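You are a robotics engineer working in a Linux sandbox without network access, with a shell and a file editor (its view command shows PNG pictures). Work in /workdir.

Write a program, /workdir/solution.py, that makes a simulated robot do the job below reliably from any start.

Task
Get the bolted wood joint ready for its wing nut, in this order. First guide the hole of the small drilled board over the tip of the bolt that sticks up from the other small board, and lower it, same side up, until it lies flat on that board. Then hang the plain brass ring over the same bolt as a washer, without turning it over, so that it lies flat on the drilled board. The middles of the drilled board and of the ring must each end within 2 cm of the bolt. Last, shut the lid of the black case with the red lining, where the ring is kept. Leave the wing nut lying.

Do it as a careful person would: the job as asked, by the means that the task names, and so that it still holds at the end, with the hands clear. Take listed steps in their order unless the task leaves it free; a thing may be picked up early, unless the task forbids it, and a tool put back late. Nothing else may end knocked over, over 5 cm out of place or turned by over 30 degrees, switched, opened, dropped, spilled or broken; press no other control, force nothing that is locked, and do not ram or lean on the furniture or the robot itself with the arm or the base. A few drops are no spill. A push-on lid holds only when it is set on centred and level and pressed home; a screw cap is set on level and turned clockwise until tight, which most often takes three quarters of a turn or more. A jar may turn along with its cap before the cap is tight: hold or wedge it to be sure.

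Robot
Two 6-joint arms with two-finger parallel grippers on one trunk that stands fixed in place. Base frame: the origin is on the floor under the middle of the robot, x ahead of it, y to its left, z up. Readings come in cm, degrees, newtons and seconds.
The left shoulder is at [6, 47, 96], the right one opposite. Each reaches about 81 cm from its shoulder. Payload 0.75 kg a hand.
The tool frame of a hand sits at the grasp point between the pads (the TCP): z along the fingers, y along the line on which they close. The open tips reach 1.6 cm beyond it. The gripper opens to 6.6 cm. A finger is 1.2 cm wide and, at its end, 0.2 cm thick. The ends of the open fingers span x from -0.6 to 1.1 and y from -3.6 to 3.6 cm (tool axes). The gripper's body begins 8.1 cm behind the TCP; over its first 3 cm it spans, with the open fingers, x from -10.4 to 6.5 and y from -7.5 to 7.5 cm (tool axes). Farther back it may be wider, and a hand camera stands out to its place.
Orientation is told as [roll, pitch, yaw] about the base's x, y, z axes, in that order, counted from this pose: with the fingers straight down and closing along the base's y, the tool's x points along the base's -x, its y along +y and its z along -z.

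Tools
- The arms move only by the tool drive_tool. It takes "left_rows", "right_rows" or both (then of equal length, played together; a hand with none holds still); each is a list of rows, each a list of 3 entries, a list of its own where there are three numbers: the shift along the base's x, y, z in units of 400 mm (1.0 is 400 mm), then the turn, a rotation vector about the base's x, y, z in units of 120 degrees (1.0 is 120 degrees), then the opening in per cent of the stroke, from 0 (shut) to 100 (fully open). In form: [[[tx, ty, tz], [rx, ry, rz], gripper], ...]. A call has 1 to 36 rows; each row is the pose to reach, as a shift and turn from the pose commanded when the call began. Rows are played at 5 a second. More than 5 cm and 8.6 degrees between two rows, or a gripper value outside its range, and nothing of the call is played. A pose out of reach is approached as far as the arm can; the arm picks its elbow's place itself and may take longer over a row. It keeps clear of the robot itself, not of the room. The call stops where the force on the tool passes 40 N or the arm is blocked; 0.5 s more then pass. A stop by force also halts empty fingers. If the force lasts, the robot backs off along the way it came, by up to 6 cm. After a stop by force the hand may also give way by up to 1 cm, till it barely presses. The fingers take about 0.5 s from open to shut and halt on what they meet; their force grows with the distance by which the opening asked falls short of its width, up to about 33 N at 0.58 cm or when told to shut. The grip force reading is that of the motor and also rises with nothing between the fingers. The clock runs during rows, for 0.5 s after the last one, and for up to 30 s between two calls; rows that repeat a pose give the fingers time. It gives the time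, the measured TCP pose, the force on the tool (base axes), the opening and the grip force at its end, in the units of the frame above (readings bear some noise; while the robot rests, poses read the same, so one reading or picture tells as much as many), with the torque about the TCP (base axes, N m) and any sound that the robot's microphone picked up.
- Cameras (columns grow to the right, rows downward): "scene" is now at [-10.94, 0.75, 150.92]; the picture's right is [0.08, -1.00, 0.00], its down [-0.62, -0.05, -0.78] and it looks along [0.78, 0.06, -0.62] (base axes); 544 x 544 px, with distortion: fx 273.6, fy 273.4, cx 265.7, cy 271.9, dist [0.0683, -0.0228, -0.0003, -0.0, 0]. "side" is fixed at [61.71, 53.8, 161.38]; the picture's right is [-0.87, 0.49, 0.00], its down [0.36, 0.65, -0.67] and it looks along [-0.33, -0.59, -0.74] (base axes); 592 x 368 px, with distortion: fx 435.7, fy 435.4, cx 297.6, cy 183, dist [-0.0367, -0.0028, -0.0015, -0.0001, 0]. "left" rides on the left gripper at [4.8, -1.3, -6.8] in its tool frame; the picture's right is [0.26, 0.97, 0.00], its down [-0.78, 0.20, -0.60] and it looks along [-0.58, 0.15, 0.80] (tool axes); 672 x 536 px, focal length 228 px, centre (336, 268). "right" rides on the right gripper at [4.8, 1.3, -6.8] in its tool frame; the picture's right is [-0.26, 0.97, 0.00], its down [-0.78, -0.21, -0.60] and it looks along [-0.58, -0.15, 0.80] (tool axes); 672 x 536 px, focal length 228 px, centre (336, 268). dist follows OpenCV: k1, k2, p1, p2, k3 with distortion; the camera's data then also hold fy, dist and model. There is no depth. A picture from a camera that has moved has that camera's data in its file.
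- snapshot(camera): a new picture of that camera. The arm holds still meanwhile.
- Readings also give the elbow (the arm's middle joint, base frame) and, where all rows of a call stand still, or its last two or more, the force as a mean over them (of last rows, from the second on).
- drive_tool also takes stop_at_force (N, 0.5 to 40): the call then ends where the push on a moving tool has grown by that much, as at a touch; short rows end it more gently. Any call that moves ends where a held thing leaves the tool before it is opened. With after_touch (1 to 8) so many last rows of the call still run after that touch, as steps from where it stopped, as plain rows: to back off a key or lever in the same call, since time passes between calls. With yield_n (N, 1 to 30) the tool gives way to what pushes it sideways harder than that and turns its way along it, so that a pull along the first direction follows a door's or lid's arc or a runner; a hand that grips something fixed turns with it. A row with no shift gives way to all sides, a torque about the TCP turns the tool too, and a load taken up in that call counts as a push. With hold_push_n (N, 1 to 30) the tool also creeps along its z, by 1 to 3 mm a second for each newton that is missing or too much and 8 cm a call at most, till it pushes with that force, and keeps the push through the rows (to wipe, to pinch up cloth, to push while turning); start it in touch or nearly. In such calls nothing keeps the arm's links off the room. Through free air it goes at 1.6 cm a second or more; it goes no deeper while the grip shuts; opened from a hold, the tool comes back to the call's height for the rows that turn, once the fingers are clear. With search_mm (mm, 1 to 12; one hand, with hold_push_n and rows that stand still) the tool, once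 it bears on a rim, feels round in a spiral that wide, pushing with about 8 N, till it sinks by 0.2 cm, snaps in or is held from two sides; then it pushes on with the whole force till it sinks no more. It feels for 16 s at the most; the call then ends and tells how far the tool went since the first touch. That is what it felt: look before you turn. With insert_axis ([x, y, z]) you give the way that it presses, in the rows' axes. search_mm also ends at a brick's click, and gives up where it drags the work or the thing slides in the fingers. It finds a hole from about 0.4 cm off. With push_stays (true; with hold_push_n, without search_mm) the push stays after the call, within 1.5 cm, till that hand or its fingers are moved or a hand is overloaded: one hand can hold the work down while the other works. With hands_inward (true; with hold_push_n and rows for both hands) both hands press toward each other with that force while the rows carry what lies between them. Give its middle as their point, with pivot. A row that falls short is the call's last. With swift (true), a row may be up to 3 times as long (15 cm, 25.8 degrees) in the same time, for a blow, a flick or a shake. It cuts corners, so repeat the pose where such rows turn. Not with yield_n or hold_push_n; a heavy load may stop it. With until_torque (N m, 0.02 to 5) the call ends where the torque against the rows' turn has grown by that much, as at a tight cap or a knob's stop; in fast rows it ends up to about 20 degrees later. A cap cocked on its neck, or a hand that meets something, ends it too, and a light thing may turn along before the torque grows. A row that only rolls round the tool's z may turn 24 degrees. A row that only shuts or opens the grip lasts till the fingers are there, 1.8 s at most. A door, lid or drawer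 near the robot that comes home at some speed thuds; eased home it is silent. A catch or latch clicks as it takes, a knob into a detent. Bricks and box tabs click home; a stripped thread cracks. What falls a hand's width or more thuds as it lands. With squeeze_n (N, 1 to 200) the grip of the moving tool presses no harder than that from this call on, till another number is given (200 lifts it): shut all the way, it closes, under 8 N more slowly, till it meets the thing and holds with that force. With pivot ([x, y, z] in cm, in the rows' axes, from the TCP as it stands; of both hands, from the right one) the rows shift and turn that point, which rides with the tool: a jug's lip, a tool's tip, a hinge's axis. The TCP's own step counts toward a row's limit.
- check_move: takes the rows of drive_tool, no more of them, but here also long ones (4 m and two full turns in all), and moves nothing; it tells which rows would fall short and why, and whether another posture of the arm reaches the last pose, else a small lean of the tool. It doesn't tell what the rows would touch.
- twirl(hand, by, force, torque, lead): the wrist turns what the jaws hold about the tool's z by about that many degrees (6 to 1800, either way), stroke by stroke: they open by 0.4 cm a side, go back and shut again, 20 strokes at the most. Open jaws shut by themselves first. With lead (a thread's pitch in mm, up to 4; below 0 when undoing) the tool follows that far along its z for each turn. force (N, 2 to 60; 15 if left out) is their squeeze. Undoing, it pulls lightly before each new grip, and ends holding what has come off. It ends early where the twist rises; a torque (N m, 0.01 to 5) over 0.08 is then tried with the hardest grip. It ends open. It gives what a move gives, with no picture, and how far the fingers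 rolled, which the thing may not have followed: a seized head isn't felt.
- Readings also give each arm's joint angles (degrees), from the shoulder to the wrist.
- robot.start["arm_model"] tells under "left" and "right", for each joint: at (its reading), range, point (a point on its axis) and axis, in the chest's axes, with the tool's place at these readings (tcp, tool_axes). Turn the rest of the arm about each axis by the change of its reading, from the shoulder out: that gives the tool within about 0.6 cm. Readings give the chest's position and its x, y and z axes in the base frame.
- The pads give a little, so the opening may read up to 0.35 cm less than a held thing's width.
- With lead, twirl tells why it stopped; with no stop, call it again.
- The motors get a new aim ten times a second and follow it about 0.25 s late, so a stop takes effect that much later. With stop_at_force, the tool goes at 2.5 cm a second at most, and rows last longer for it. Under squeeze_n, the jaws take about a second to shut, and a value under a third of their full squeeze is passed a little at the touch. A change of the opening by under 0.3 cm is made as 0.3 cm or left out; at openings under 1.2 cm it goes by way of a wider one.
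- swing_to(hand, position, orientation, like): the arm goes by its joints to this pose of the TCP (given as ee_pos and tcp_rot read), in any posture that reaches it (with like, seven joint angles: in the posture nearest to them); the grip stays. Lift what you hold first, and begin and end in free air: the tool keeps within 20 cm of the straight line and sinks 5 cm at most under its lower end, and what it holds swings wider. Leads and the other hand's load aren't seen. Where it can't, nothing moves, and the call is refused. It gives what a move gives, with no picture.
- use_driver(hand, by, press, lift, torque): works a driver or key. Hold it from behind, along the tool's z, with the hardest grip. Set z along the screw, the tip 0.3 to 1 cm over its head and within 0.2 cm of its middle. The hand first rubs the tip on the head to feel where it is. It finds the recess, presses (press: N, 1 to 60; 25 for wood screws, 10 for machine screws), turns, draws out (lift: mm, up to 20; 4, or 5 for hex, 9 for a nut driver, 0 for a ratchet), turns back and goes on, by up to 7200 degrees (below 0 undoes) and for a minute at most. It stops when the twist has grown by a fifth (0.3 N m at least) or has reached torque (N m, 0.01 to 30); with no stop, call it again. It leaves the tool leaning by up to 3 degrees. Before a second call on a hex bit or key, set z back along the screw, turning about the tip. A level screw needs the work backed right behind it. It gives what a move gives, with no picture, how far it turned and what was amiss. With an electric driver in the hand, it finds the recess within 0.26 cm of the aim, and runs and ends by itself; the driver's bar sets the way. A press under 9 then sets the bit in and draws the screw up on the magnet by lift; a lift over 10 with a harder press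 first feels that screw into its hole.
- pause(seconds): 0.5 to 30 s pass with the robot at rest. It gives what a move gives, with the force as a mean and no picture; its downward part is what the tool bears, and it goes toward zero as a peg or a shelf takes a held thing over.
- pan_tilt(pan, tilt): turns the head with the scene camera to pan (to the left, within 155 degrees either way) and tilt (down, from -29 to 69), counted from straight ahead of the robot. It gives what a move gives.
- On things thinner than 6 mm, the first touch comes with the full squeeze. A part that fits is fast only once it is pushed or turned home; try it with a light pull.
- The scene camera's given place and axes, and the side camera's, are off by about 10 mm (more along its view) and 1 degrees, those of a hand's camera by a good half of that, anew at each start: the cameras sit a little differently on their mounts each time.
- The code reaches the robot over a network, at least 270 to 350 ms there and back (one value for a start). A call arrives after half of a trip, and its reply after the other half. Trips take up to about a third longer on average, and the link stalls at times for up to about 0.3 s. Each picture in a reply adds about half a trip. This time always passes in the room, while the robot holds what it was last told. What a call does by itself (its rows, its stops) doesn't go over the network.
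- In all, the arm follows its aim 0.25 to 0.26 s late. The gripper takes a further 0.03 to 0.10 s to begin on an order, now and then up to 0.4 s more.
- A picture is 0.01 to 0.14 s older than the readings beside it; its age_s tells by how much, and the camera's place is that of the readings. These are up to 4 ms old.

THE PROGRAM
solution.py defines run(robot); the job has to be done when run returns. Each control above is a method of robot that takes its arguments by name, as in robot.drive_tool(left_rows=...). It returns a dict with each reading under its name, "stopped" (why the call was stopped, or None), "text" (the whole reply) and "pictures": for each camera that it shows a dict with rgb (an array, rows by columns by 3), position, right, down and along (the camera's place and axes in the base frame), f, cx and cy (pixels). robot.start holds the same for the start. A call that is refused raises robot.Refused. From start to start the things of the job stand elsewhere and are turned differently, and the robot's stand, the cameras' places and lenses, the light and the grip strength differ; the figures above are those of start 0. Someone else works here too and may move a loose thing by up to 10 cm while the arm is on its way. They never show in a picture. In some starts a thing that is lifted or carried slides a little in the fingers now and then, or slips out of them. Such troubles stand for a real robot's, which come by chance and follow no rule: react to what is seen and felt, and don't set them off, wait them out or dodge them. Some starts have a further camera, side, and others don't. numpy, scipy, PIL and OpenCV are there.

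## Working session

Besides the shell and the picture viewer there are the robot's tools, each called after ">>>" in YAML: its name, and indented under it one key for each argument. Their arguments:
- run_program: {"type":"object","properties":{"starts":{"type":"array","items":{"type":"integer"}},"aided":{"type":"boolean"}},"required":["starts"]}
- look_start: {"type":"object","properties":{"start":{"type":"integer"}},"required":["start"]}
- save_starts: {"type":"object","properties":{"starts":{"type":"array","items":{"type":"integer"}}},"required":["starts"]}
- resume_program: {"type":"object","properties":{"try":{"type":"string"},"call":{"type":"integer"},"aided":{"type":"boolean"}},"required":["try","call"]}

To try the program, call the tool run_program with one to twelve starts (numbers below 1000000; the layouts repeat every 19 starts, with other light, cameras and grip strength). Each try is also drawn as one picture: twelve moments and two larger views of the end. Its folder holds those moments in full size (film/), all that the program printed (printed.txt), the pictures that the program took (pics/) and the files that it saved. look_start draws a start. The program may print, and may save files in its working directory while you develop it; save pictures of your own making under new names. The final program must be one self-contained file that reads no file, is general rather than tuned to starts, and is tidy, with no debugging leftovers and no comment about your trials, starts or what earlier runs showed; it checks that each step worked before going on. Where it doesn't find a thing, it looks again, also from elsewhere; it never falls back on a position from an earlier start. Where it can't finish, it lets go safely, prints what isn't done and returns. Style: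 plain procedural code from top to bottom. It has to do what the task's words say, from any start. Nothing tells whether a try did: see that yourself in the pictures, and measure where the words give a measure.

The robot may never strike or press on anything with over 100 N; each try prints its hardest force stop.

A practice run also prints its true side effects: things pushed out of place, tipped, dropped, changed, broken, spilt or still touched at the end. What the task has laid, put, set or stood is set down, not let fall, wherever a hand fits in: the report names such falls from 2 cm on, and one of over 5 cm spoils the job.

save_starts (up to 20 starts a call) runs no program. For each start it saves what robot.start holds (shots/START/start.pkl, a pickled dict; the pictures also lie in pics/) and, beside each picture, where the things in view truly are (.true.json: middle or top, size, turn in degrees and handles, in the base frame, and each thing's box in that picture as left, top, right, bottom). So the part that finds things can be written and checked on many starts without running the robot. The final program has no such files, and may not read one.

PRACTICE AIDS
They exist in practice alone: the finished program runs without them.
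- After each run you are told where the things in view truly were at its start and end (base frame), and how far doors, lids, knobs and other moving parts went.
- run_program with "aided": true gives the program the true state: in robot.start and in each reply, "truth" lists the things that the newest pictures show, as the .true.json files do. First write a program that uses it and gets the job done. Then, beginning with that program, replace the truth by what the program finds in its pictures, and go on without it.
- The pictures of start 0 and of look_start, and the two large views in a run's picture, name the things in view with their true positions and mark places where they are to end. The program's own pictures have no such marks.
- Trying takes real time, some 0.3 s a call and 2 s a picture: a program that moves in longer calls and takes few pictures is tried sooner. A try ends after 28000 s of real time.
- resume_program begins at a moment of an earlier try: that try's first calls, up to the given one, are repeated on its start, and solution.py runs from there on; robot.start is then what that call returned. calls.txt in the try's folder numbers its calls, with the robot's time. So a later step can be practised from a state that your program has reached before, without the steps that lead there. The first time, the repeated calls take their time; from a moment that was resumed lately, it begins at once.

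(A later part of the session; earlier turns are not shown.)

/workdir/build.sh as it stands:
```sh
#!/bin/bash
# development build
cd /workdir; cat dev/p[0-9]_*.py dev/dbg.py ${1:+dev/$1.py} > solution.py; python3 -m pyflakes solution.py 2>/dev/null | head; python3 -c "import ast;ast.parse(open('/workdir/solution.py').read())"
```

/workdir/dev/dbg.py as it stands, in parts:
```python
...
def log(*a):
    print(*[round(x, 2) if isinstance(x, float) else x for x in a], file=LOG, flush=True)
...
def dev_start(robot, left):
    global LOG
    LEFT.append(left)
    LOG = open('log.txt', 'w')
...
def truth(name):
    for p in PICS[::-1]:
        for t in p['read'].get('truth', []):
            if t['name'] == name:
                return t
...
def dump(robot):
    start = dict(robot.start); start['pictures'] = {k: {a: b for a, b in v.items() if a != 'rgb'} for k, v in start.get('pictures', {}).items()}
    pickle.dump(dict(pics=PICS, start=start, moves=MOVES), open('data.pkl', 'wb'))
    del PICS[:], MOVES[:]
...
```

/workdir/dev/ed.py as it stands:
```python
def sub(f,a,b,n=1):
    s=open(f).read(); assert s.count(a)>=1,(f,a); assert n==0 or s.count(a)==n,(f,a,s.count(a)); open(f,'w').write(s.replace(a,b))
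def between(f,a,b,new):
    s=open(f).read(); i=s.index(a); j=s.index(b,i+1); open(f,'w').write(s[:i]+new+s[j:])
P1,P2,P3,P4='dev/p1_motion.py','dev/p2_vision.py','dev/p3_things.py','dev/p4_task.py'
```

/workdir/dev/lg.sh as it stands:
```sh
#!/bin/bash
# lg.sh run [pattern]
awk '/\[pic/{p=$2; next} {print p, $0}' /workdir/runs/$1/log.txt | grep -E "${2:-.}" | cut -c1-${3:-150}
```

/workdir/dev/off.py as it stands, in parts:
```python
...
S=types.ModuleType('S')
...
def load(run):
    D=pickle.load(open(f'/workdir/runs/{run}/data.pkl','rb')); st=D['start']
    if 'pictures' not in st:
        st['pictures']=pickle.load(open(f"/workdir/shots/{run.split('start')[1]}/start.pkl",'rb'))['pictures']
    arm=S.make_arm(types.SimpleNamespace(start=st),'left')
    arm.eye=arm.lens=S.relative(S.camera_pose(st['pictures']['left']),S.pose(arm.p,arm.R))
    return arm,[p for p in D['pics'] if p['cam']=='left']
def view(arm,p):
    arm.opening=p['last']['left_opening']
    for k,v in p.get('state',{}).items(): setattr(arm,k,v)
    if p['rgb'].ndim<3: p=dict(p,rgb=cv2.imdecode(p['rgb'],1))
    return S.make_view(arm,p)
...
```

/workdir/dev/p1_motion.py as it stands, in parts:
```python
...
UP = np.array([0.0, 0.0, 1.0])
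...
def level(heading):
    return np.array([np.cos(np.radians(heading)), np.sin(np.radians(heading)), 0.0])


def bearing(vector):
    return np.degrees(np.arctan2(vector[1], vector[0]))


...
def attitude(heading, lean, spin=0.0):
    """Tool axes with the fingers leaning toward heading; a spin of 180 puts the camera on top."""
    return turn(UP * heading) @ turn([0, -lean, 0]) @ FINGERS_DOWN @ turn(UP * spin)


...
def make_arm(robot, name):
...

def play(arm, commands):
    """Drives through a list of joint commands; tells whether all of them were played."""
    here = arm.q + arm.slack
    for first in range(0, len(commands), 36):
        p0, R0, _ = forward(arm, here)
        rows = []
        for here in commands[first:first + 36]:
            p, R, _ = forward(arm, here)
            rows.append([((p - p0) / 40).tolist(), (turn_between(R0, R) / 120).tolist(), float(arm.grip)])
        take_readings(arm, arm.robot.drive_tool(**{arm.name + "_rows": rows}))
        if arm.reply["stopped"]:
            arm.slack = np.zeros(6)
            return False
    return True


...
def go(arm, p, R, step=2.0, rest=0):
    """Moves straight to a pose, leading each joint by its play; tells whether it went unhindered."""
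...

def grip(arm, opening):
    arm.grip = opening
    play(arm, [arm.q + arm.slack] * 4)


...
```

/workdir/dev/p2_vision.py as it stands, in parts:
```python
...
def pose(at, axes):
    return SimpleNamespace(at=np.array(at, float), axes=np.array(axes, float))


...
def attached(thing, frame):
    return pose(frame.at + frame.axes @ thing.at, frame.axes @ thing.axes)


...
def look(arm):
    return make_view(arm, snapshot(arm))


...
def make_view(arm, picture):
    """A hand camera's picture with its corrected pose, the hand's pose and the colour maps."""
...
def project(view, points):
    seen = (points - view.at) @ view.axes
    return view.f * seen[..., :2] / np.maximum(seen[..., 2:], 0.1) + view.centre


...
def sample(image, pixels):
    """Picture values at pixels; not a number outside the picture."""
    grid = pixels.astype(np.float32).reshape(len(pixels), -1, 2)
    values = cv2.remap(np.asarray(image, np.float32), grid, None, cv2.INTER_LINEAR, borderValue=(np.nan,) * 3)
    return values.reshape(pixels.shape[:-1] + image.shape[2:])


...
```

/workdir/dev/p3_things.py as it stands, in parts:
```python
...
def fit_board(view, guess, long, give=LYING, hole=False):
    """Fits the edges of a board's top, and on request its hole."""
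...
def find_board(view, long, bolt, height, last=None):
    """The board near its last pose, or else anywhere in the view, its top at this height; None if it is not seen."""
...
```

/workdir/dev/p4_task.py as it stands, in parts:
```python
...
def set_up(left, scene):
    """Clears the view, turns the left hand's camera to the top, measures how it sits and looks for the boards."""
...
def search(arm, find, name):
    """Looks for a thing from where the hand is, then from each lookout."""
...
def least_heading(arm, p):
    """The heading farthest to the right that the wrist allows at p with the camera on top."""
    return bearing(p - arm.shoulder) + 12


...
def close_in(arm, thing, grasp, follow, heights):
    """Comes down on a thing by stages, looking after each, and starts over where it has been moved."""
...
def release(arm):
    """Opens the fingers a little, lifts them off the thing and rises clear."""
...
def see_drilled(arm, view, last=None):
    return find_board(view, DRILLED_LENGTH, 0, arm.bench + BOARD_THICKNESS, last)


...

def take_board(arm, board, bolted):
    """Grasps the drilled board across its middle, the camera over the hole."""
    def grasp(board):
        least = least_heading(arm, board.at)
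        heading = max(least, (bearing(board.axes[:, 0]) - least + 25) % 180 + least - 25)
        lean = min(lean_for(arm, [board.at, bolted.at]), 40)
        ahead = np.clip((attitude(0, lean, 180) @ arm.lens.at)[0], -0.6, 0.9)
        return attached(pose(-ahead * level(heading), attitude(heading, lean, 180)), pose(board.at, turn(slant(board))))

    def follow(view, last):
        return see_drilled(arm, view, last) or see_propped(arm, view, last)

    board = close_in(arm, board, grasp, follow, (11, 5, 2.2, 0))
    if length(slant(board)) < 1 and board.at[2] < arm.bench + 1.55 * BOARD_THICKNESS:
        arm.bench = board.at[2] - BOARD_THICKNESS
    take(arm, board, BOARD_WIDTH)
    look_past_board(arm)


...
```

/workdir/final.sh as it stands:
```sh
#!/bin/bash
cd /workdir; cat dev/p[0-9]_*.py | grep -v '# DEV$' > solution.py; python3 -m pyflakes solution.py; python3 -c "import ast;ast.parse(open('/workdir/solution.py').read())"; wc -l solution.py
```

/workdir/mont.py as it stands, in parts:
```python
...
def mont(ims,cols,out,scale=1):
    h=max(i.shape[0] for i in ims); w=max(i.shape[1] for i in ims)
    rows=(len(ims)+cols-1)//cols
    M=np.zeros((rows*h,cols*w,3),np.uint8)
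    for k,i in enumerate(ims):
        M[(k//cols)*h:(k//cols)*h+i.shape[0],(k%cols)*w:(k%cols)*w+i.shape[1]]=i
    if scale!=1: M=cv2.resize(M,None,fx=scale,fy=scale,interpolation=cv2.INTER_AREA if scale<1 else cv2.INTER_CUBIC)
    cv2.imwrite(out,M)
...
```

View /workdir/runs/019_start61/film.png

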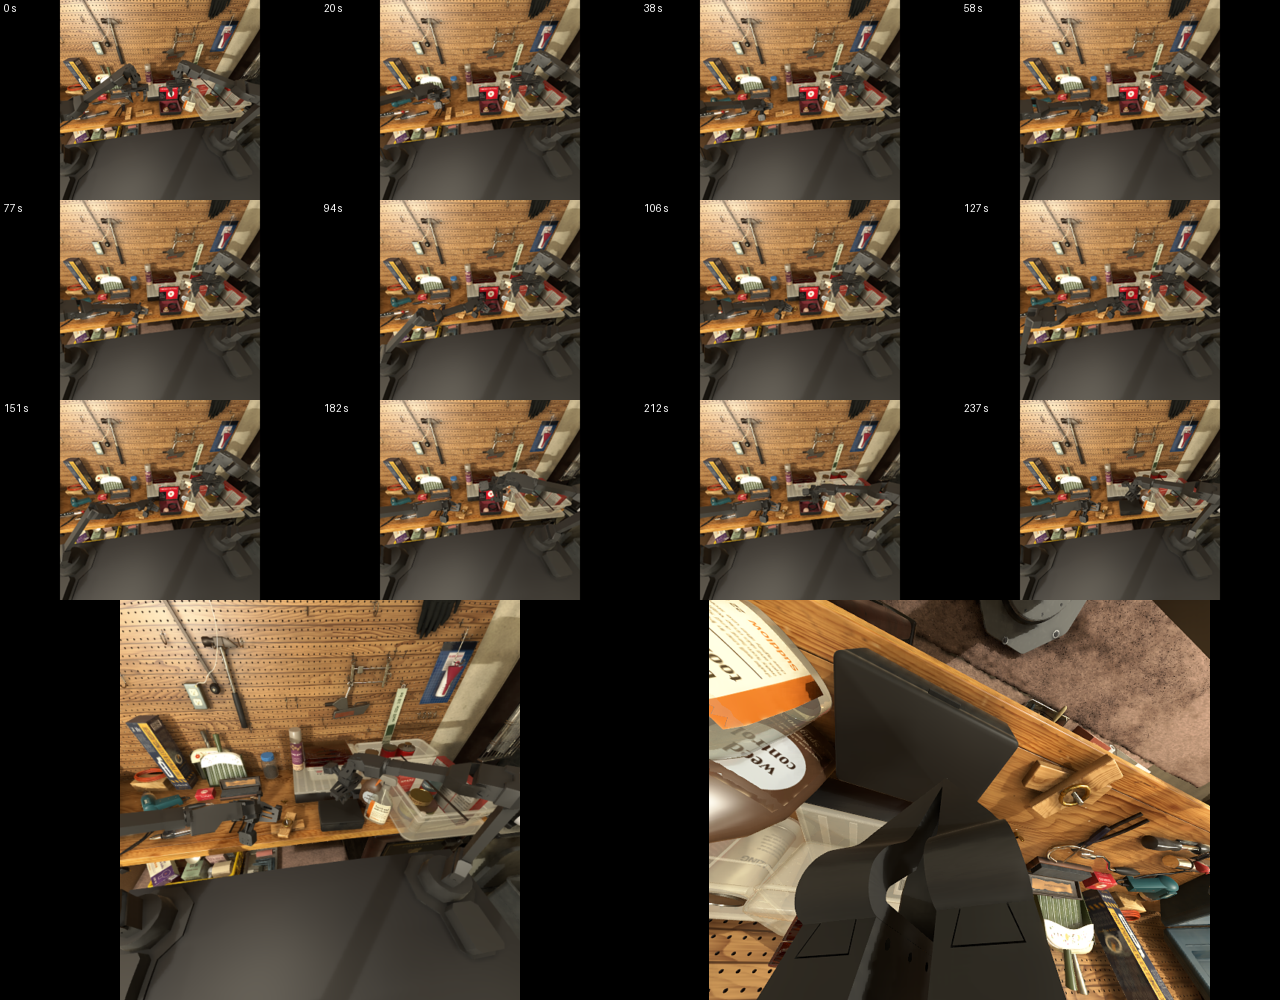

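View /workdir/runs/019_start58/film.png

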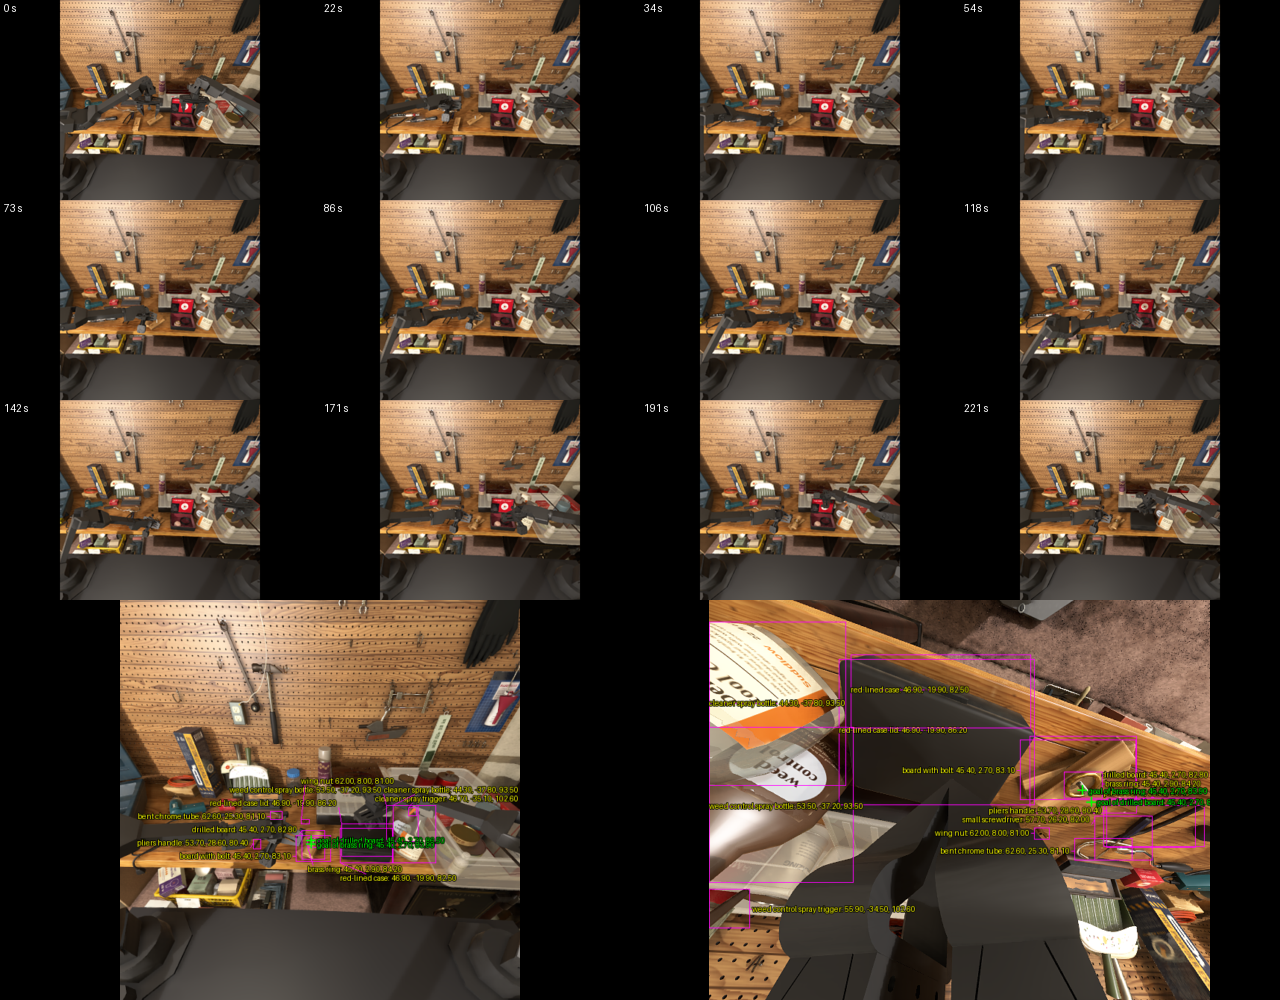

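```bash
cd /workdir; ls runs/019_start58/pics | grep png | tr '\n' ' '; cat mont.py | head -30; sed -n 1,60p runs/019_start58/calls.txt | tr '\n' ';'
```

```text
000_left.png 000_right.png 000_scene.png 000_side.png 003_right.png 008_left.png 010_left.png 012_left.png 016_left.png 018_left.png 021_left.png 023_left.png 026_left.png 028_left.png 030_left.png 037_left.png 040_left.png 043_left.png 045_left.png 047_left.png 050_left.png 054_left.png 056_left.png 058_left.png 061_left.png 064_left.png 068_left.png 070_left.png 073_left.png 078_left.png 080_left.png 082_left.png 093_left.png 095_left.png 099_left.png 101_left.png 104_left.png 106_left.png 113_left.png 123_left.png 127_left.png 133_right.png 151_left.png 160_left.png import cv2,sys,numpy as np
def mont(ims,cols,out,scale=1):
    h=max(i.shape[0] for i in ims); w=max(i.shape[1] for i in ims)
    rows=(len(ims)+cols-1)//cols
    M=np.zeros((rows*h,cols*w,3),np.uint8)
    for k,i in enumerate(ims):
        M[(k//cols)*h:(k//cols)*h+i.shape[0],(k%cols)*w:(k%cols)*w+i.shape[1]]=i
    if scale!=1: M=cv2.resize(M,None,fx=scale,fy=scale,interpolation=cv2.INTER_AREA if scale<1 else cv2.INTER_CUBIC)
    cv2.imwrite(out,M)
if __name__=='__main__':
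    out=sys.argv[1]; cols=int(sys.argv[2]); sc=float(sys.argv[3])
    mont([cv2.imread(f) for f in sys.argv[4:]],cols,out,sc)
1 2.8 s drive_tool;2 4.0 s drive_tool;3 4.4 s snapshot;4 9.8 s drive_tool;5 15.3 s drive_tool;6 15.7 s snapshot;7 17.5 s drive_tool;8 17.9 s snapshot;9 19.9 s drive_tool;10 20.3 s snapshot;11 22.1 s drive_tool;12 23.4 s drive_tool;13 23.8 s snapshot;14 27.1 s drive_tool;15 27.5 s snapshot;16 29.5 s drive_tool;17 29.9 s snapshot;18 31.9 s drive_tool;19 32.3 s snapshot;20 34.1 s drive_tool;21 34.5 s snapshot;22 36.0 s drive_tool;23 36.3 s snapshot;24 38.4 s drive_tool;25 38.8 s snapshot;26 41.6 s drive_tool;27 43.5 s drive_tool;28 45.6 s drive_tool;29 47.3 s drive_tool;30 47.7 s snapshot;31 49.8 s drive_tool;32 51.1 s drive_tool;33 51.5 s snapshot;34 53.5 s drive_tool;35 53.9 s snapshot;36 56.0 s drive_tool;37 56.4 s snapshot;38 58.2 s drive_tool;39 58.6 s snapshot;40 60.7 s drive_tool;41 61.0 s snapshot;42 63.5 s drive_tool;43 65.2 s drive_tool;44 65.6 s snapshot;45 67.2 s drive_tool;46 67.6 s snapshot;47 69.5 s drive_tool;48 69.9 s snapshot;49 72.5 s drive_tool;50 72.9 s snapshot;51 75.7 s drive_tool;52 77.0 s drive_tool;53 77.3 s snapshot;54 80.4 s drive_tool;55 81.8 s drive_tool;56 82.2 s snapshot;57 83.9 s drive_tool;58 84.3 s snapshot;59 85.9 s drive_tool;60 86.3 s snapshot;
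```

```bash
cd /workdir; P=runs/019_start58/pics; python3 mont.py v/a.png 3 0.7 $P/016_left.png $P/018_left.png $P/021_left.png $P/023_left.png $P/028_left.png $P/030_left.png $P/037_left.png $P/040_left.png $P/050_left.png; P=runs/019_start61/pics; ls $P | grep png | tr '\n' ' '
```

```text
000_left.png 000_right.png 000_scene.png 000_side.png 002_right.png 007_left.png 009_left.png 011_left.png 015_left.png 017_left.png 020_left.png 022_left.png 025_left.png 027_left.png 032_left.png 035_left.png 037_left.png 041_left.png 043_left.png 047_left.png 049_left.png 052_left.png 054_left.png 064_left.png 067_left.png 071_left.png 073_left.png 075_left.png 078_left.png 080_left.png 092_left.png 094_left.png 098_left.png 100_left.png 104_left.png 105_left.png 110_left.png 113_left.png 116_left.png 118_left.png 120_left.png 128_left.png 136_left.png 139_left.png 144_right.png 161_left.png 170_left.png 
```

View /workdir/v/a.png

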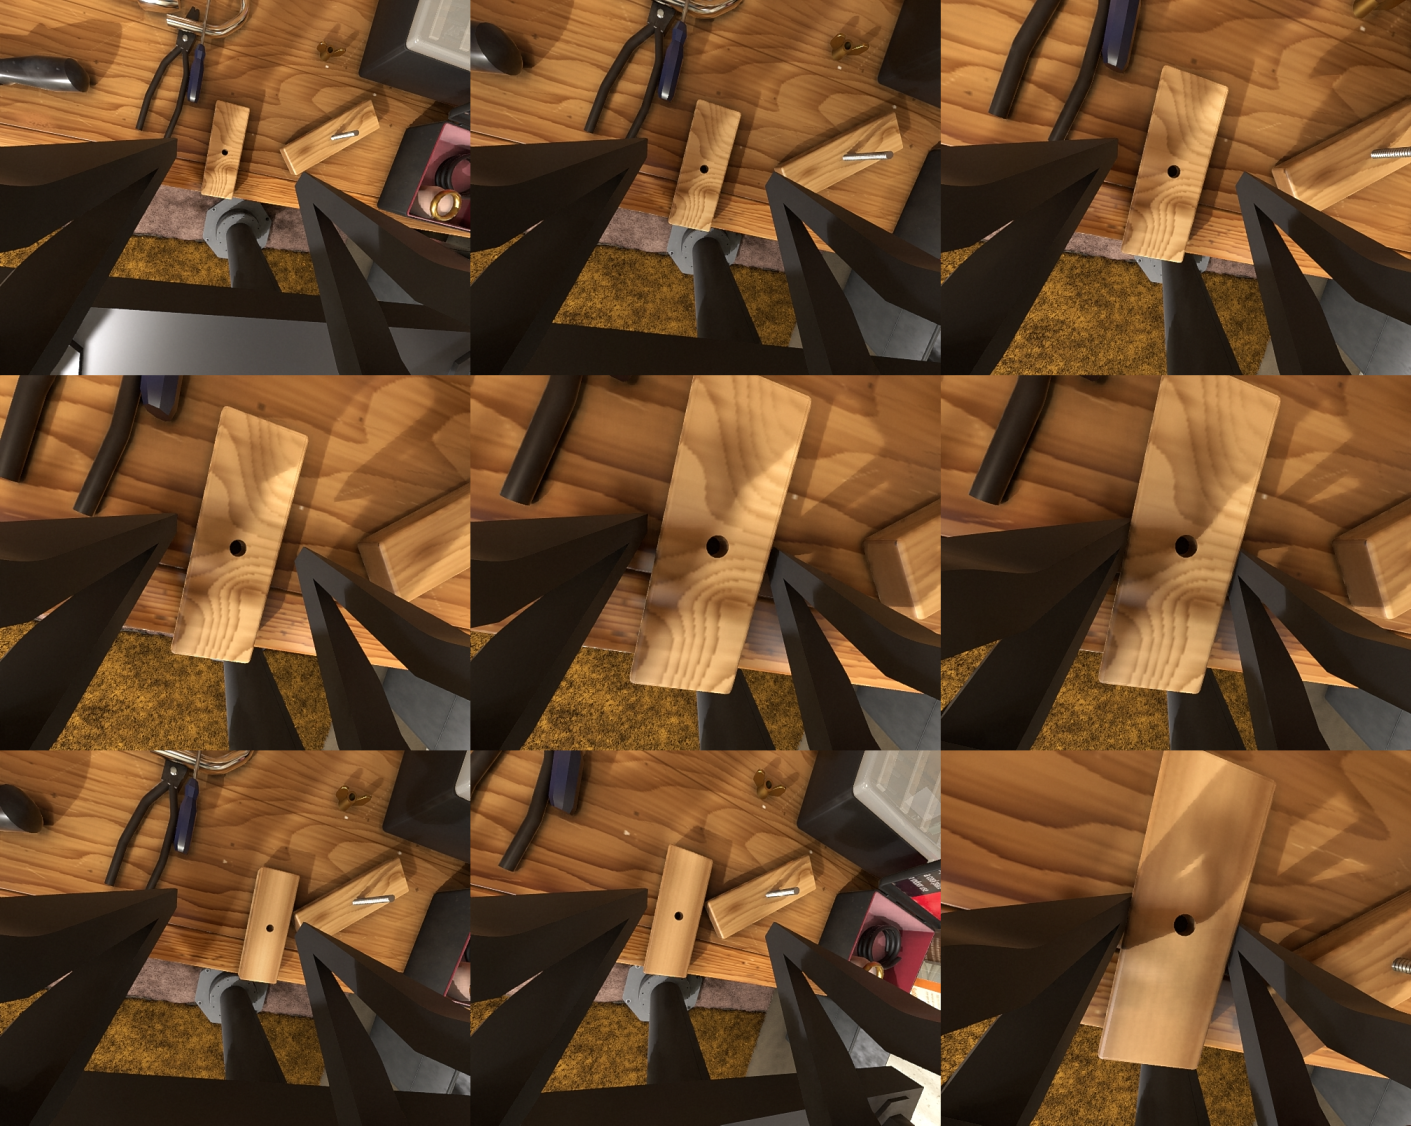

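```bash
cd /workdir; cat dev/off.py; cat dev/show.py; cat dev/exp8.py | head -40; python3 - <<'E'
import pickle
d=pickle.load(open('shots/0/start.pkl','rb'))
print(d['arm_model']['left']['range'])
E
```

```text
"""offline helpers"""
import pickle,sys,glob,cv2,numpy as np,types
sys.path[:0]=['/workdir','/workdir/dev']
from mont import mont
np.set_printoptions(precision=2,suppress=True,linewidth=220)
S=types.ModuleType('S')
exec(compile(''.join(open(f).read() for f in sorted(glob.glob('/workdir/dev/p[0-9]_*.py'))),'sol','exec'),S.__dict__)
S.log=lambda *a:None
def load(run):
    D=pickle.load(open(f'/workdir/runs/{run}/data.pkl','rb')); st=D['start']
    if 'pictures' not in st:
        st['pictures']=pickle.load(open(f"/workdir/shots/{run.split('start')[1]}/start.pkl",'rb'))['pictures']
    arm=S.make_arm(types.SimpleNamespace(start=st),'left')
    arm.eye=arm.lens=S.relative(S.camera_pose(st['pictures']['left']),S.pose(arm.p,arm.R))
    return arm,[p for p in D['pics'] if p['cam']=='left']
def view(arm,p):
    arm.opening=p['last']['left_opening']
    for k,v in p.get('state',{}).items(): setattr(arm,k,v)
    if p['rgb'].ndim<3: p=dict(p,rgb=cv2.imdecode(p['rgb'],1))
    return S.make_view(arm,p)
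def truth(p,n):
    t=[t for t in p['read'].get('truth',[]) if t['name']==n]
    return (np.array(t[0]['centre']),t[0]['yaw']) if t else (None,None)
def draw(v,things,box=None,k=1,txt='',gamma=1):
    im=(255*(v.rgb[...,::-1]/255)**gamma).astype(np.uint8); x0=y0=0
    if box is not None:
        x0,y0,w,h=[int(a) for a in box]; im=cv2.warpAffine(im,np.float32([[1,0,-x0],[0,1,-y0]]),(w,h))
    im=cv2.resize(im,None,fx=k,fy=k,interpolation=cv2.INTER_CUBIC)
    for t in things:
        if t is None: continue
        for q,a,f in zip(*t.dbg):
            if np.all(np.abs(q)<5000): cv2.circle(im,tuple((((q-[x0,y0]+.5)*k-.5)*16).round().astype(int)),20,(0,255,0) if a else (0,255,255) if f else (0,0,255),-1,cv2.LINE_AA,4)
    cv2.putText(im,txt,(4,16),0,.5,(255,255,255),1)
    return im
RUNS=[r.split('/')[-1] for r in sorted(glob.glob('/workdir/runs/00[35]_*'))]
import pickle,sys,cv2,numpy as np
sys.path.insert(0,'/workdir')
from mont import mont
# show.py out cols scale run:idx,idx run:tag
out,cols,sc=sys.argv[1],int(sys.argv[2]),float(sys.argv[3])
ims=[]
for a in sys.argv[4:]:
    run,sel=a.split(':')
    D=pickle.load(open(f'/workdir/runs/{run}/data.pkl','rb'))['pics']
    for s in sel.split(','):
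        idx=range(len(D)) if s=='all' else [int(s)%len(D)] if s.lstrip('-').isdigit() else range(*map(int,s.split('..'))) if '..' in s else [i for i,p in enumerate(D) if p['tag']==s]
        for i in idx:
            if i>=len(D): continue
            im=D[i]['rgb']; im=np.ascontiguousarray((cv2.imdecode(im,1) if im.ndim<3 else im)[...,::-1])
            cv2.putText(im,f"{run[4:]} {i} {D[i]['tag']}",(5,22),0,.7,(0,255,0),2)
            ims.append(im)
mont(ims,cols,out,sc)


def lidnow(arm):
    r=arm.robot.snapshot(camera='scene')
    t=[t for t in r['truth'] if t['name'] in('red-lined case lid','red-lined case')]
    return [a.get('now',a['centre']) for a in t],snd(r)
def snd(r): return [l for l in r['text'].split('\n') if 'click' in l or 'thud' in l or 'sound' in l.lower()]
def run(robot):
    global LOG
    LOG=open('log.txt','w')
    L,Rt=make_arm(robot,'left'),make_arm(robot,'right')
    try:
        lid=[t for t in robot.start['truth'] if t['name']=='red-lined case lid'][0]
        go(Rt,[22,-30,116],attitude(0,0))
        go(L,[34,14,110],attitude(0,10,90))
        R=attitude(0,30,180)
        go(L,[36,12,105],R)
        go(L,[36,10,94],attitude(-45,65,180)); look(L,'park')
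        left=np.array(lid['axis']); back=np.cross(left,UP)
        hinge=np.array(lid['pivot'])+1*left
        h=bearing(hinge+8*back-Rt.shoulder)
        z=attitude(h,33)[:,2]; x=-(left-z*(left@z)); x/=length(x); R=np.c_[x,np.cross(z,x),z]
        far=R[:,1]*np.sign(R[:,1]@back)
        def on(angle,along,off):
            a=np.radians(angle); return hinge+along*(-np.cos(a)*back+np.sin(a)*UP)+off*(np.sin(a)*back+np.cos(a)*UP)
        def rep(tag): log(tag,Rt.p,Rt.q.round(0),Rt.reply['right_wrist_force'],Rt.reply['stopped'],snd(Rt.reply),lidnow(Rt))
        go(Rt,[30,-14,112],R); rep('a')
        start=on(104,15.4,2.3)+2*back-2*UP-1.6*z-3.3*far
        go(Rt,start+7.5*UP,R); rep('over'); look(L,'lid')
        go(Rt,start,R,step=1); rep('in'); look(L,'lid'); look(Rt,'lid')
        for a in (95,85,75):
            go(Rt,on(a,15.4,2.3)+.9*z-3.3*far,R,step=1,rest=1); rep(a)
        look(L,'lid')
        for a in (70,60,50,40,30,20,12):
            go(Rt,on(a,15.4,0)+.4*z+3.3*far,R,step=1,rest=1); rep(a)
            if a in (50,20,12): look(L,'lid')
        for k in range(3):
            go(Rt,Rt.p-1.2*back-.3*UP,R,step=.4,rest=1); rep('out')
        look(L,'lid')
        go(Rt,Rt.p+4*UP,R); Rt.grip=0
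[[-175.0, 175.0], [-104.0, 70.0], [0.0, 0.0], [2.0, 178.0], [-175.0, 175.0], [-105.0, 126.0], [-175.0, 175.0]]
```

```bash
cd /workdir; cat > dev/t33.py <<'E'
from off import *
import json
def patch(v,b):
    spots=np.mgrid[-6.5:6.55:0.1,-2.1:2.15:0.1,0:1].T[0]
    grey=np.log(v.rgb.sum(2)+10)*v.open
    return S.sample(grey,S.project(v,b.at+spots@b.axes.T))
out={}
for r in sorted(glob.glob('/workdir/runs/01[5678]_*')):
    run=r.split('/')[-1]
    try: arm,P=load(run)
    except Exception as e: print(run,e); continue
    L=[]
    for i,p in enumerate(P):
        if p['tag']=='take_board':
            v=view(arm,p); b=S.attached(arm.held,v.hand)
            b=S.fit_board(v,b,14,[1,.1,1,.1,3,.1],hole=True)
            L.append(('held',patch(v,b)))
            for j in (i-1,i-2,i-3):
                v=view(arm,P[j]); c=S.see_drilled(arm,v,b)
                if c is not None: L.append((f'c{i-j}',patch(v,c)))
    out[run]=L
pickle.dump(out,open('/workdir/dev/t33.pkl','wb'))
ims=[]
for run,L in out.items():
    for n,p in L[:1]+[x for x in L[1:] if x[0]=='held']:
        im=np.nan_to_num(np.clip(128+300*(p-np.nanmedian(p)),0,255)).astype(np.uint8)
        im=cv2.cvtColor(cv2.resize(im,None,fx=1.6,fy=1.6),cv2.COLOR_GRAY2BGR); cv2.putText(im,run[-2:],(2,12),0,.45,(0,255,0)); ims.append(im)
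mont(ims,6,'/workdir/v/a.png')
E
cd dev; python3 t33.py
```

```text
(no output)
```

View /workdir/v/a.png

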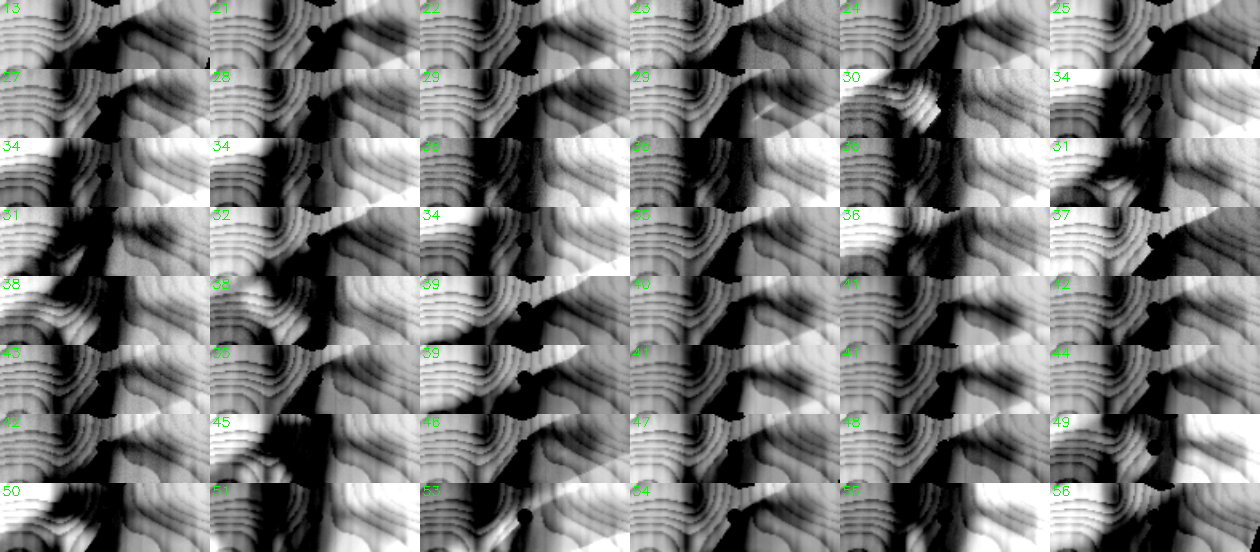

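```bash
cd /workdir; cat runs/019_start58/pics/028_left.json; cat > dev/t34.py <<'E'
from off import *
import json
from scipy.ndimage import gaussian_filter
def patch(v,b):
    spots=np.mgrid[-6.5:6.55:0.1,-2.1:2.15:0.1,0:1].T[0]
    grey=np.log(v.rgb.sum(2)+10)*v.open
    return S.sample(grey,S.project(v,b.at+spots@b.axes.T))
def band(p,c=.03,s=2.0):
    q=np.nan_to_num(np.clip(gaussian_filter(p,.7)-gaussian_filter(p,s),-c,c))
    sp=np.mgrid[-6.5:6.55:0.1,-2.1:2.15:0.1].T
    return (q*(np.linalg.norm(sp,axis=-1)>1.0)).astype(np.float32)
def like(a,b):
    return max(cv2.matchTemplate(a,np.ascontiguousarray(x[3:-3,3:-3]),cv2.TM_CCOEFF_NORMED).max() for x in (b,b[::-1,::-1]))
out=pickle.load(open('t33.pkl','rb'))
arm,P=load('018_start45')
fl={}
for n in (23,26,28,30,43,45,47,50):
    j=json.load(open(f'/workdir/runs/019_start58/pics/{n:03d}_left.json'))
    j['rgb']=cv2.imread(f'/workdir/runs/019_start58/pics/{n:03d}_left.png')[...,::-1]
    j.setdefault('cx',336);j.setdefault('cy',268)
    arm.opening=6.6 if n not in(30,50) else 4.9
    v=S.make_view(arm,j)
    b=None
    for h in (81.9,81.3,82.5,80.7,83):
        b=b or S.find_board(v,14,0,h)
    print(n,b and b.at)
    if b: fl[n]=patch(v,b)
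for c,s in ((.03,2),(.015,2),(.02,1.5),(.03,3)):
    same={k:[] for k in('held','c1','c2','c3')}
    R=list(out.values())
    for i,L in enumerate(R):
        for k in same:
            a=[p for n,p in L if n==k]; b=[p for n,p in R[i-1] if n==k]
            if a and b: same[k].append(like(band(a[0],c,s),band(b[0],c,s)))
    print(c,s,{k:(round(float(min(x)),2),round(float(np.median(x)),2)) for k,x in same.items()})
    print('  ',{n:round(float(max(like(band(p,c,s),band(q,c,s)) for L in R[::4] for m,q in L)),2) for n,p in fl.items()})
E
cd dev; python3 t34.py
```

```text
{"position": [43.85, 21.35, 89.97], "right": [0.2373, -0.961, 0.142], "down": [-0.9688, -0.2233, 0.1076], "along": [-0.0716, -0.1631, -0.984], "f": 228.5, "cx": 336.0, "cy": 268.0, "age_s": 0.041}23 [44.24 19.87 83.02]
26 [44.15 19.86 83.08]
28 [44.16 19.86 83.05]
30 [44.18 19.91 83.06]
43 [44.42 13.76 83.09]
45 [44.31 13.76 83.06]
47 [44.17 13.77 83.08]
50 None
0.03 2 {'held': (0.71, 0.81), 'c1': (0.6, 0.8), 'c2': (0.72, 0.85), 'c3': (0.8, 0.92)}
   {23: 0.93, 26: 0.8, 28: 0.82, 30: 0.82, 43: 0.15, 45: 0.26, 47: 0.28}
0.015 2 {'held': (0.68, 0.78), 'c1': (0.55, 0.76), 'c2': (0.66, 0.81), 'c3': (0.74, 0.89)}
   {23: 0.91, 26: 0.77, 28: 0.79, 30: 0.79, 43: 0.11, 45: 0.22, 47: 0.26}
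0.02 1.5 {'held': (0.72, 0.83), 'c1': (0.57, 0.82), 'c2': (0.7, 0.86), 'c3': (0.8, 0.92)}
   {23: 0.93, 26: 0.82, 28: 0.83, 30: 0.83, 43: 0.13, 45: 0.23, 47: 0.23}
0.03 3 {'held': (0.65, 0.76), 'c1': (0.55, 0.72), 'c2': (0.61, 0.79), 'c3': (0.71, 0.88)}
   {23: 0.92, 26: 0.75, 28: 0.77, 30: 0.79, 43: 0.11, 45: 0.3, 47: 0.34}
```

```bash
cd /workdir; python3 - <<'E'
import sys; sys.path.insert(0,'dev')
from ed import *
sub(P1,'''def play(arm, commands):''','''def play(arm, commands, **options):''')
sub(P1,'''drive_tool(**{arm.name + "_rows": rows}))''','''drive_tool(**{arm.name + "_rows": rows}, **options))''')
sub(P1,'''def grip(arm, opening):
    arm.grip = opening
    play(arm, [arm.q + arm.slack] * 4)
''','''def grip(arm, opening, squeeze=200):
    arm.grip = opening
    play(arm, [arm.q + arm.slack] * (4 if squeeze > 8 else 12), squeeze_n=squeeze)
''')
E
cat > dev/exp9.py <<'E'


def tell(arm, tag):
    look(arm)
    t = truth('drilled board')
    log(tag, arm.p, arm.opening, arm.reply['left_grip_force'], arm.reply['stopped'], t and (t['centre'], t['tilt'], t['yaw']))
def _run(robot):
    left, right = make_arm(robot, "left"), make_arm(robot, "right")
    dev_start(robot, left)
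    scene = SimpleNamespace(left=left, right=right, drilled=None, bolted=None, joint=None, case=None, lowered=False)
    set_up(left, scene)
    arm = left
    for squeeze in (8, 4, 2, 1):
        board = search(arm, lambda view: see_drilled(arm, view), 'b')
        def grasp(board):
            least = least_heading(arm, board.at)
            heading = max(least, (bearing(board.axes[:, 0]) - least + 25) % 180 + least - 25)
            R = attitude(heading, 30, 180)
            return pose(board.at + 5.6 * level(heading) + 0.2 * UP - 0.8 * level(heading), R)
        board = close_in(arm, board, grasp, lambda view, last: see_drilled(arm, view, last) or last, (8, 2.2, 0))
        g = pose(arm.p, arm.R); heading = bearing(g.axes[:, 2]); h = level(heading)
        grip(arm, 0, squeeze); tell(arm, f'gripped {squeeze}')
        for a in (30, 60, 90):
            go(arm, g.at - 12.6 * (1 - np.cos(np.radians(a))) * h + 12.6 * np.sin(np.radians(a)) * UP, g.axes, step=1, rest=1)
            tell(arm, f' arc {a}')
        go(arm, arm.p + 2 * UP, g.axes, step=1, rest=1); tell(arm, ' up')
        for a in (75, 60, 30, 3):
            go(arm, g.at - 12.6 * (1 - np.cos(np.radians(a))) * h + 12.6 * np.sin(np.radians(a)) * UP, g.axes, step=1, rest=1)
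        tell(arm, ' back')
        release(arm)
E
./build.sh exp9
```

```text
(no output)
```

>>> run_program:
  starts: [57]
  aided: true

```text
start 57: the program ran to its end; ended at 185 s after 113 calls; force stops 0; side effects: none; picture: runs/020_start57/film.png
truly, at the start (base frame, cm): drilled board middle [39.1, 24.4, 80.9], turned -90.0 degrees; board with bolt middle [44.4, 6.4, 83.1], turned 22.0 degrees; brass ring middle [37.9, -10.3, 85.4], turned -90.0 degrees; red-lined case lid middle [52.7, -15.4, 92.2], turned to 104.0 degrees (shut 0.0, open 104.0); cleaner spray trigger middle [41.7, -30.1, 102.6], turned to -0.0 degrees (shut 0.0, open 22.0); weed control spray trigger middle [50.9, -29.5, 102.6], turned to -0.0 degrees (shut 0.0, open 22.0); buffing pad middle [37.9, -10.3, 82.9], turned -90.0 degrees; cleaner spray bottle middle [39.3, -32.8, 93.5], turned -132.0 degrees; red-lined case middle [42.0, -14.8, 82.5], turned -93.0 degrees; coiled black cable middle [43.8, -18.4, 81.6]; weed control spray bottle middle [48.5, -32.2, 93.5], turned -132.0 degrees; wing nut middle [57.0, 13.0, 81.0], turned -90.0 degrees; small screwdriver middle [52.7, 31.2, 82.0], turned -2.0 degrees; glue bottle cap middle [30.8, -48.3, 91.1], turned -150.0 degrees; pliers handle middle [48.7, 33.6, 80.4], turned to 0.0 degrees (shut 0.0, open 30.0); smoked plastic case lid middle [69.9, -12.2, 104.3], turned to -0.0 degrees (shut 0.0, open 100.0)
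truly, at the end (base frame, cm): drilled board middle [39.4, 24.4, 80.9], turned -90.0 degrees; board with bolt middle [44.4, 6.4, 83.1], turned 22.0 degrees; brass ring middle [37.9, -10.3, 85.4], turned -90.0 degrees; red-lined case lid middle [52.7, -15.4, 92.2], turned to 104.0 degrees (shut 0.0, open 104.0); small screwdriver middle [52.7, 31.2, 82.0], turned -2.0 degrees; pliers handle middle [48.7, 33.6, 80.4], turned to 0.0 degrees (shut 0.0, open 30.0); pliers middle [48.5, 35.5, 80.4], turned -12.0 degrees; bent chrome tube middle [57.7, 30.3, 81.1], turned -106.0 degrees; wing nut middle [57.0, 13.0, 81.0], turned -90.0 degrees; cleaner spray trigger middle [41.7, -30.1, 102.6], turned to -0.0 degrees (shut 0.0, open 22.0); oilstone middle [66.8, 37.6, 81.9], turned -87.0 degrees; oilstone box middle [66.8, 37.6, 81.0], turned -87.0 degrees; cleaner spray bottle middle [39.3, -32.8, 93.5], turned -132.0 degrees; weed control spray trigger middle [50.9, -29.5, 102.6], turned to -0.0 degrees (shut 0.0, open 22.0); glue bottle cap middle [30.8, -48.3, 91.1], turned -150.0 degrees; oilstone box lid middle [72.3, 37.9, 84.6], turned to 108.0 degrees (shut 0.0, open 108.0)
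truly, parts that move: red-lined case lid turns from 0 (shut) to 104 (open) degrees: 104 at the start, 104 to 104 on the way, 104 at the end; cleaner spray trigger turns from 0 (shut) to 22 (open) degrees: -0 at the start, -0 to -0 on the way, -0 at the end; weed control spray trigger turns from 0 (shut) to 22 (open) degrees: -0 at the start, -0 to -0 on the way, -0 at the end; pliers handle turns from 0 (shut) to 30 (open) degrees: 0 at the start, 0 to 0 on the way, 0 at the end; smoked plastic case lid turns from 0 (shut) to 100 (open) degrees: -0 at the start, -0 to -0 on the way, -0 at the end; oilstone box lid turns from 0 (shut) to 108 (open) degrees: 108 at the start, 108 to 108 on the way, 108 at the end
```

```bash
cd /workdir; ./final.sh >/dev/null 2>&1; dev/lg.sh 020_start57 "gripped|arc|up|back"; python3 dev/show.py v/a.png 6 0.35 020_start57:tell
```

```text
9 gripped 8 [43.99 25.4  81.55] 4.98 5.6 None ([39.2, 24.4, 80.9], 0, -90.0)
10  arc 30 [42.23 25.04 88.12] 4.98 5.6 None ([37.5, 24.2, 87.6], 0, -90.0)
11  arc 60 [37.98 24.97 92.91] 4.98 5.4 None ([33.3, 24.3, 92.4], 1, -90.0)
12  arc 90 [31.38 25.04 94.51] 4.98 5.5 None ([26.7, 24.3, 94.1], 1, -90.0)
13  up [31.28 25.25 96.26] 4.98 5.4 None ([26.7, 24.5, 95.9], 1, -89.0)
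14  back [43.86 25.28 82.27] 4.98 5.9 None ([39.1, 24.4, 81.7], 0, -90.0)
19 gripped 4 [43.83 25.31 81.44] 4.98 3.4 None ([39.1, 24.4, 81.0], 0, -90.0)
20  arc 30 [42.25 24.92 88.13] 5.0 4.1 None ([38.4, 24.1, 84.7], 34, -91.0)
21  arc 60 [37.79 25.01 92.92] 5.0 3.3 None ([34.5, 24.3, 88.9], 42, -91.0)
22  arc 90 [31.21 25.06 94.42] 4.98 4.0 None ([28.0, 24.4, 90.3], 43, -90.0)
23  up [31.12 25.24 96.14] 4.98 3.2 None ([28.0, 24.6, 92.1], 44, -90.0)
24  back [43.79 25.35 82.31] 5.0 3.9 None ([39.1, 24.5, 81.4], 4, -91.0)
29 gripped 2 [43.87 25.26 81.59] 4.98 3.6 None ([39.1, 24.4, 80.9], 0, -91.0)
30  arc 30 [42.32 25.26 88.13] 5.0 3.7 None ([38.6, 24.5, 84.6], 33, -90.0)
31  arc 60 [37.97 24.99 93.02] 4.98 4.1 None ([34.6, 24.3, 89.1], 40, -90.0)
32  arc 90 [31.35 25.13 94.48] 4.98 4.0 None ([28.1, 24.4, 90.5], 41, -90.0)
33  up [31.25 25.29 96.3 ] 4.98 3.5 None ([28.1, 24.6, 92.3], 42, -90.0)
34  back [43.76 25.39 82.33] 5.0 3.6 None ([39.1, 24.5, 81.4], 3, -90.0)
39 gripped 1 [43.84 25.45 81.43] 5.0 0.2 None ([39.1, 24.5, 80.9], 0, -90.0)
40  arc 30 [42.36 25.21 88.28] 5.0 3.5 None ([38.6, 24.4, 84.8], 35, -90.0)
41  arc 60 [37.79 25.13 92.86] 5.0 3.9 None ([36.0, 24.4, 87.6], 62, -90.0)
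42  arc 90 [31.38 25.38 94.44] 5.0 2.9 None ([29.6, 24.6, 89.2], 63, -90.0)
43  up [31.29 25.36 96.26] 5.0 2.9 None ([29.6, 24.6, 91.1], 62, -89.0)
44  back [43.89 25.26 82.36] 5.0 2.7 None ([39.3, 24.4, 81.4], 4, -90.0)
```

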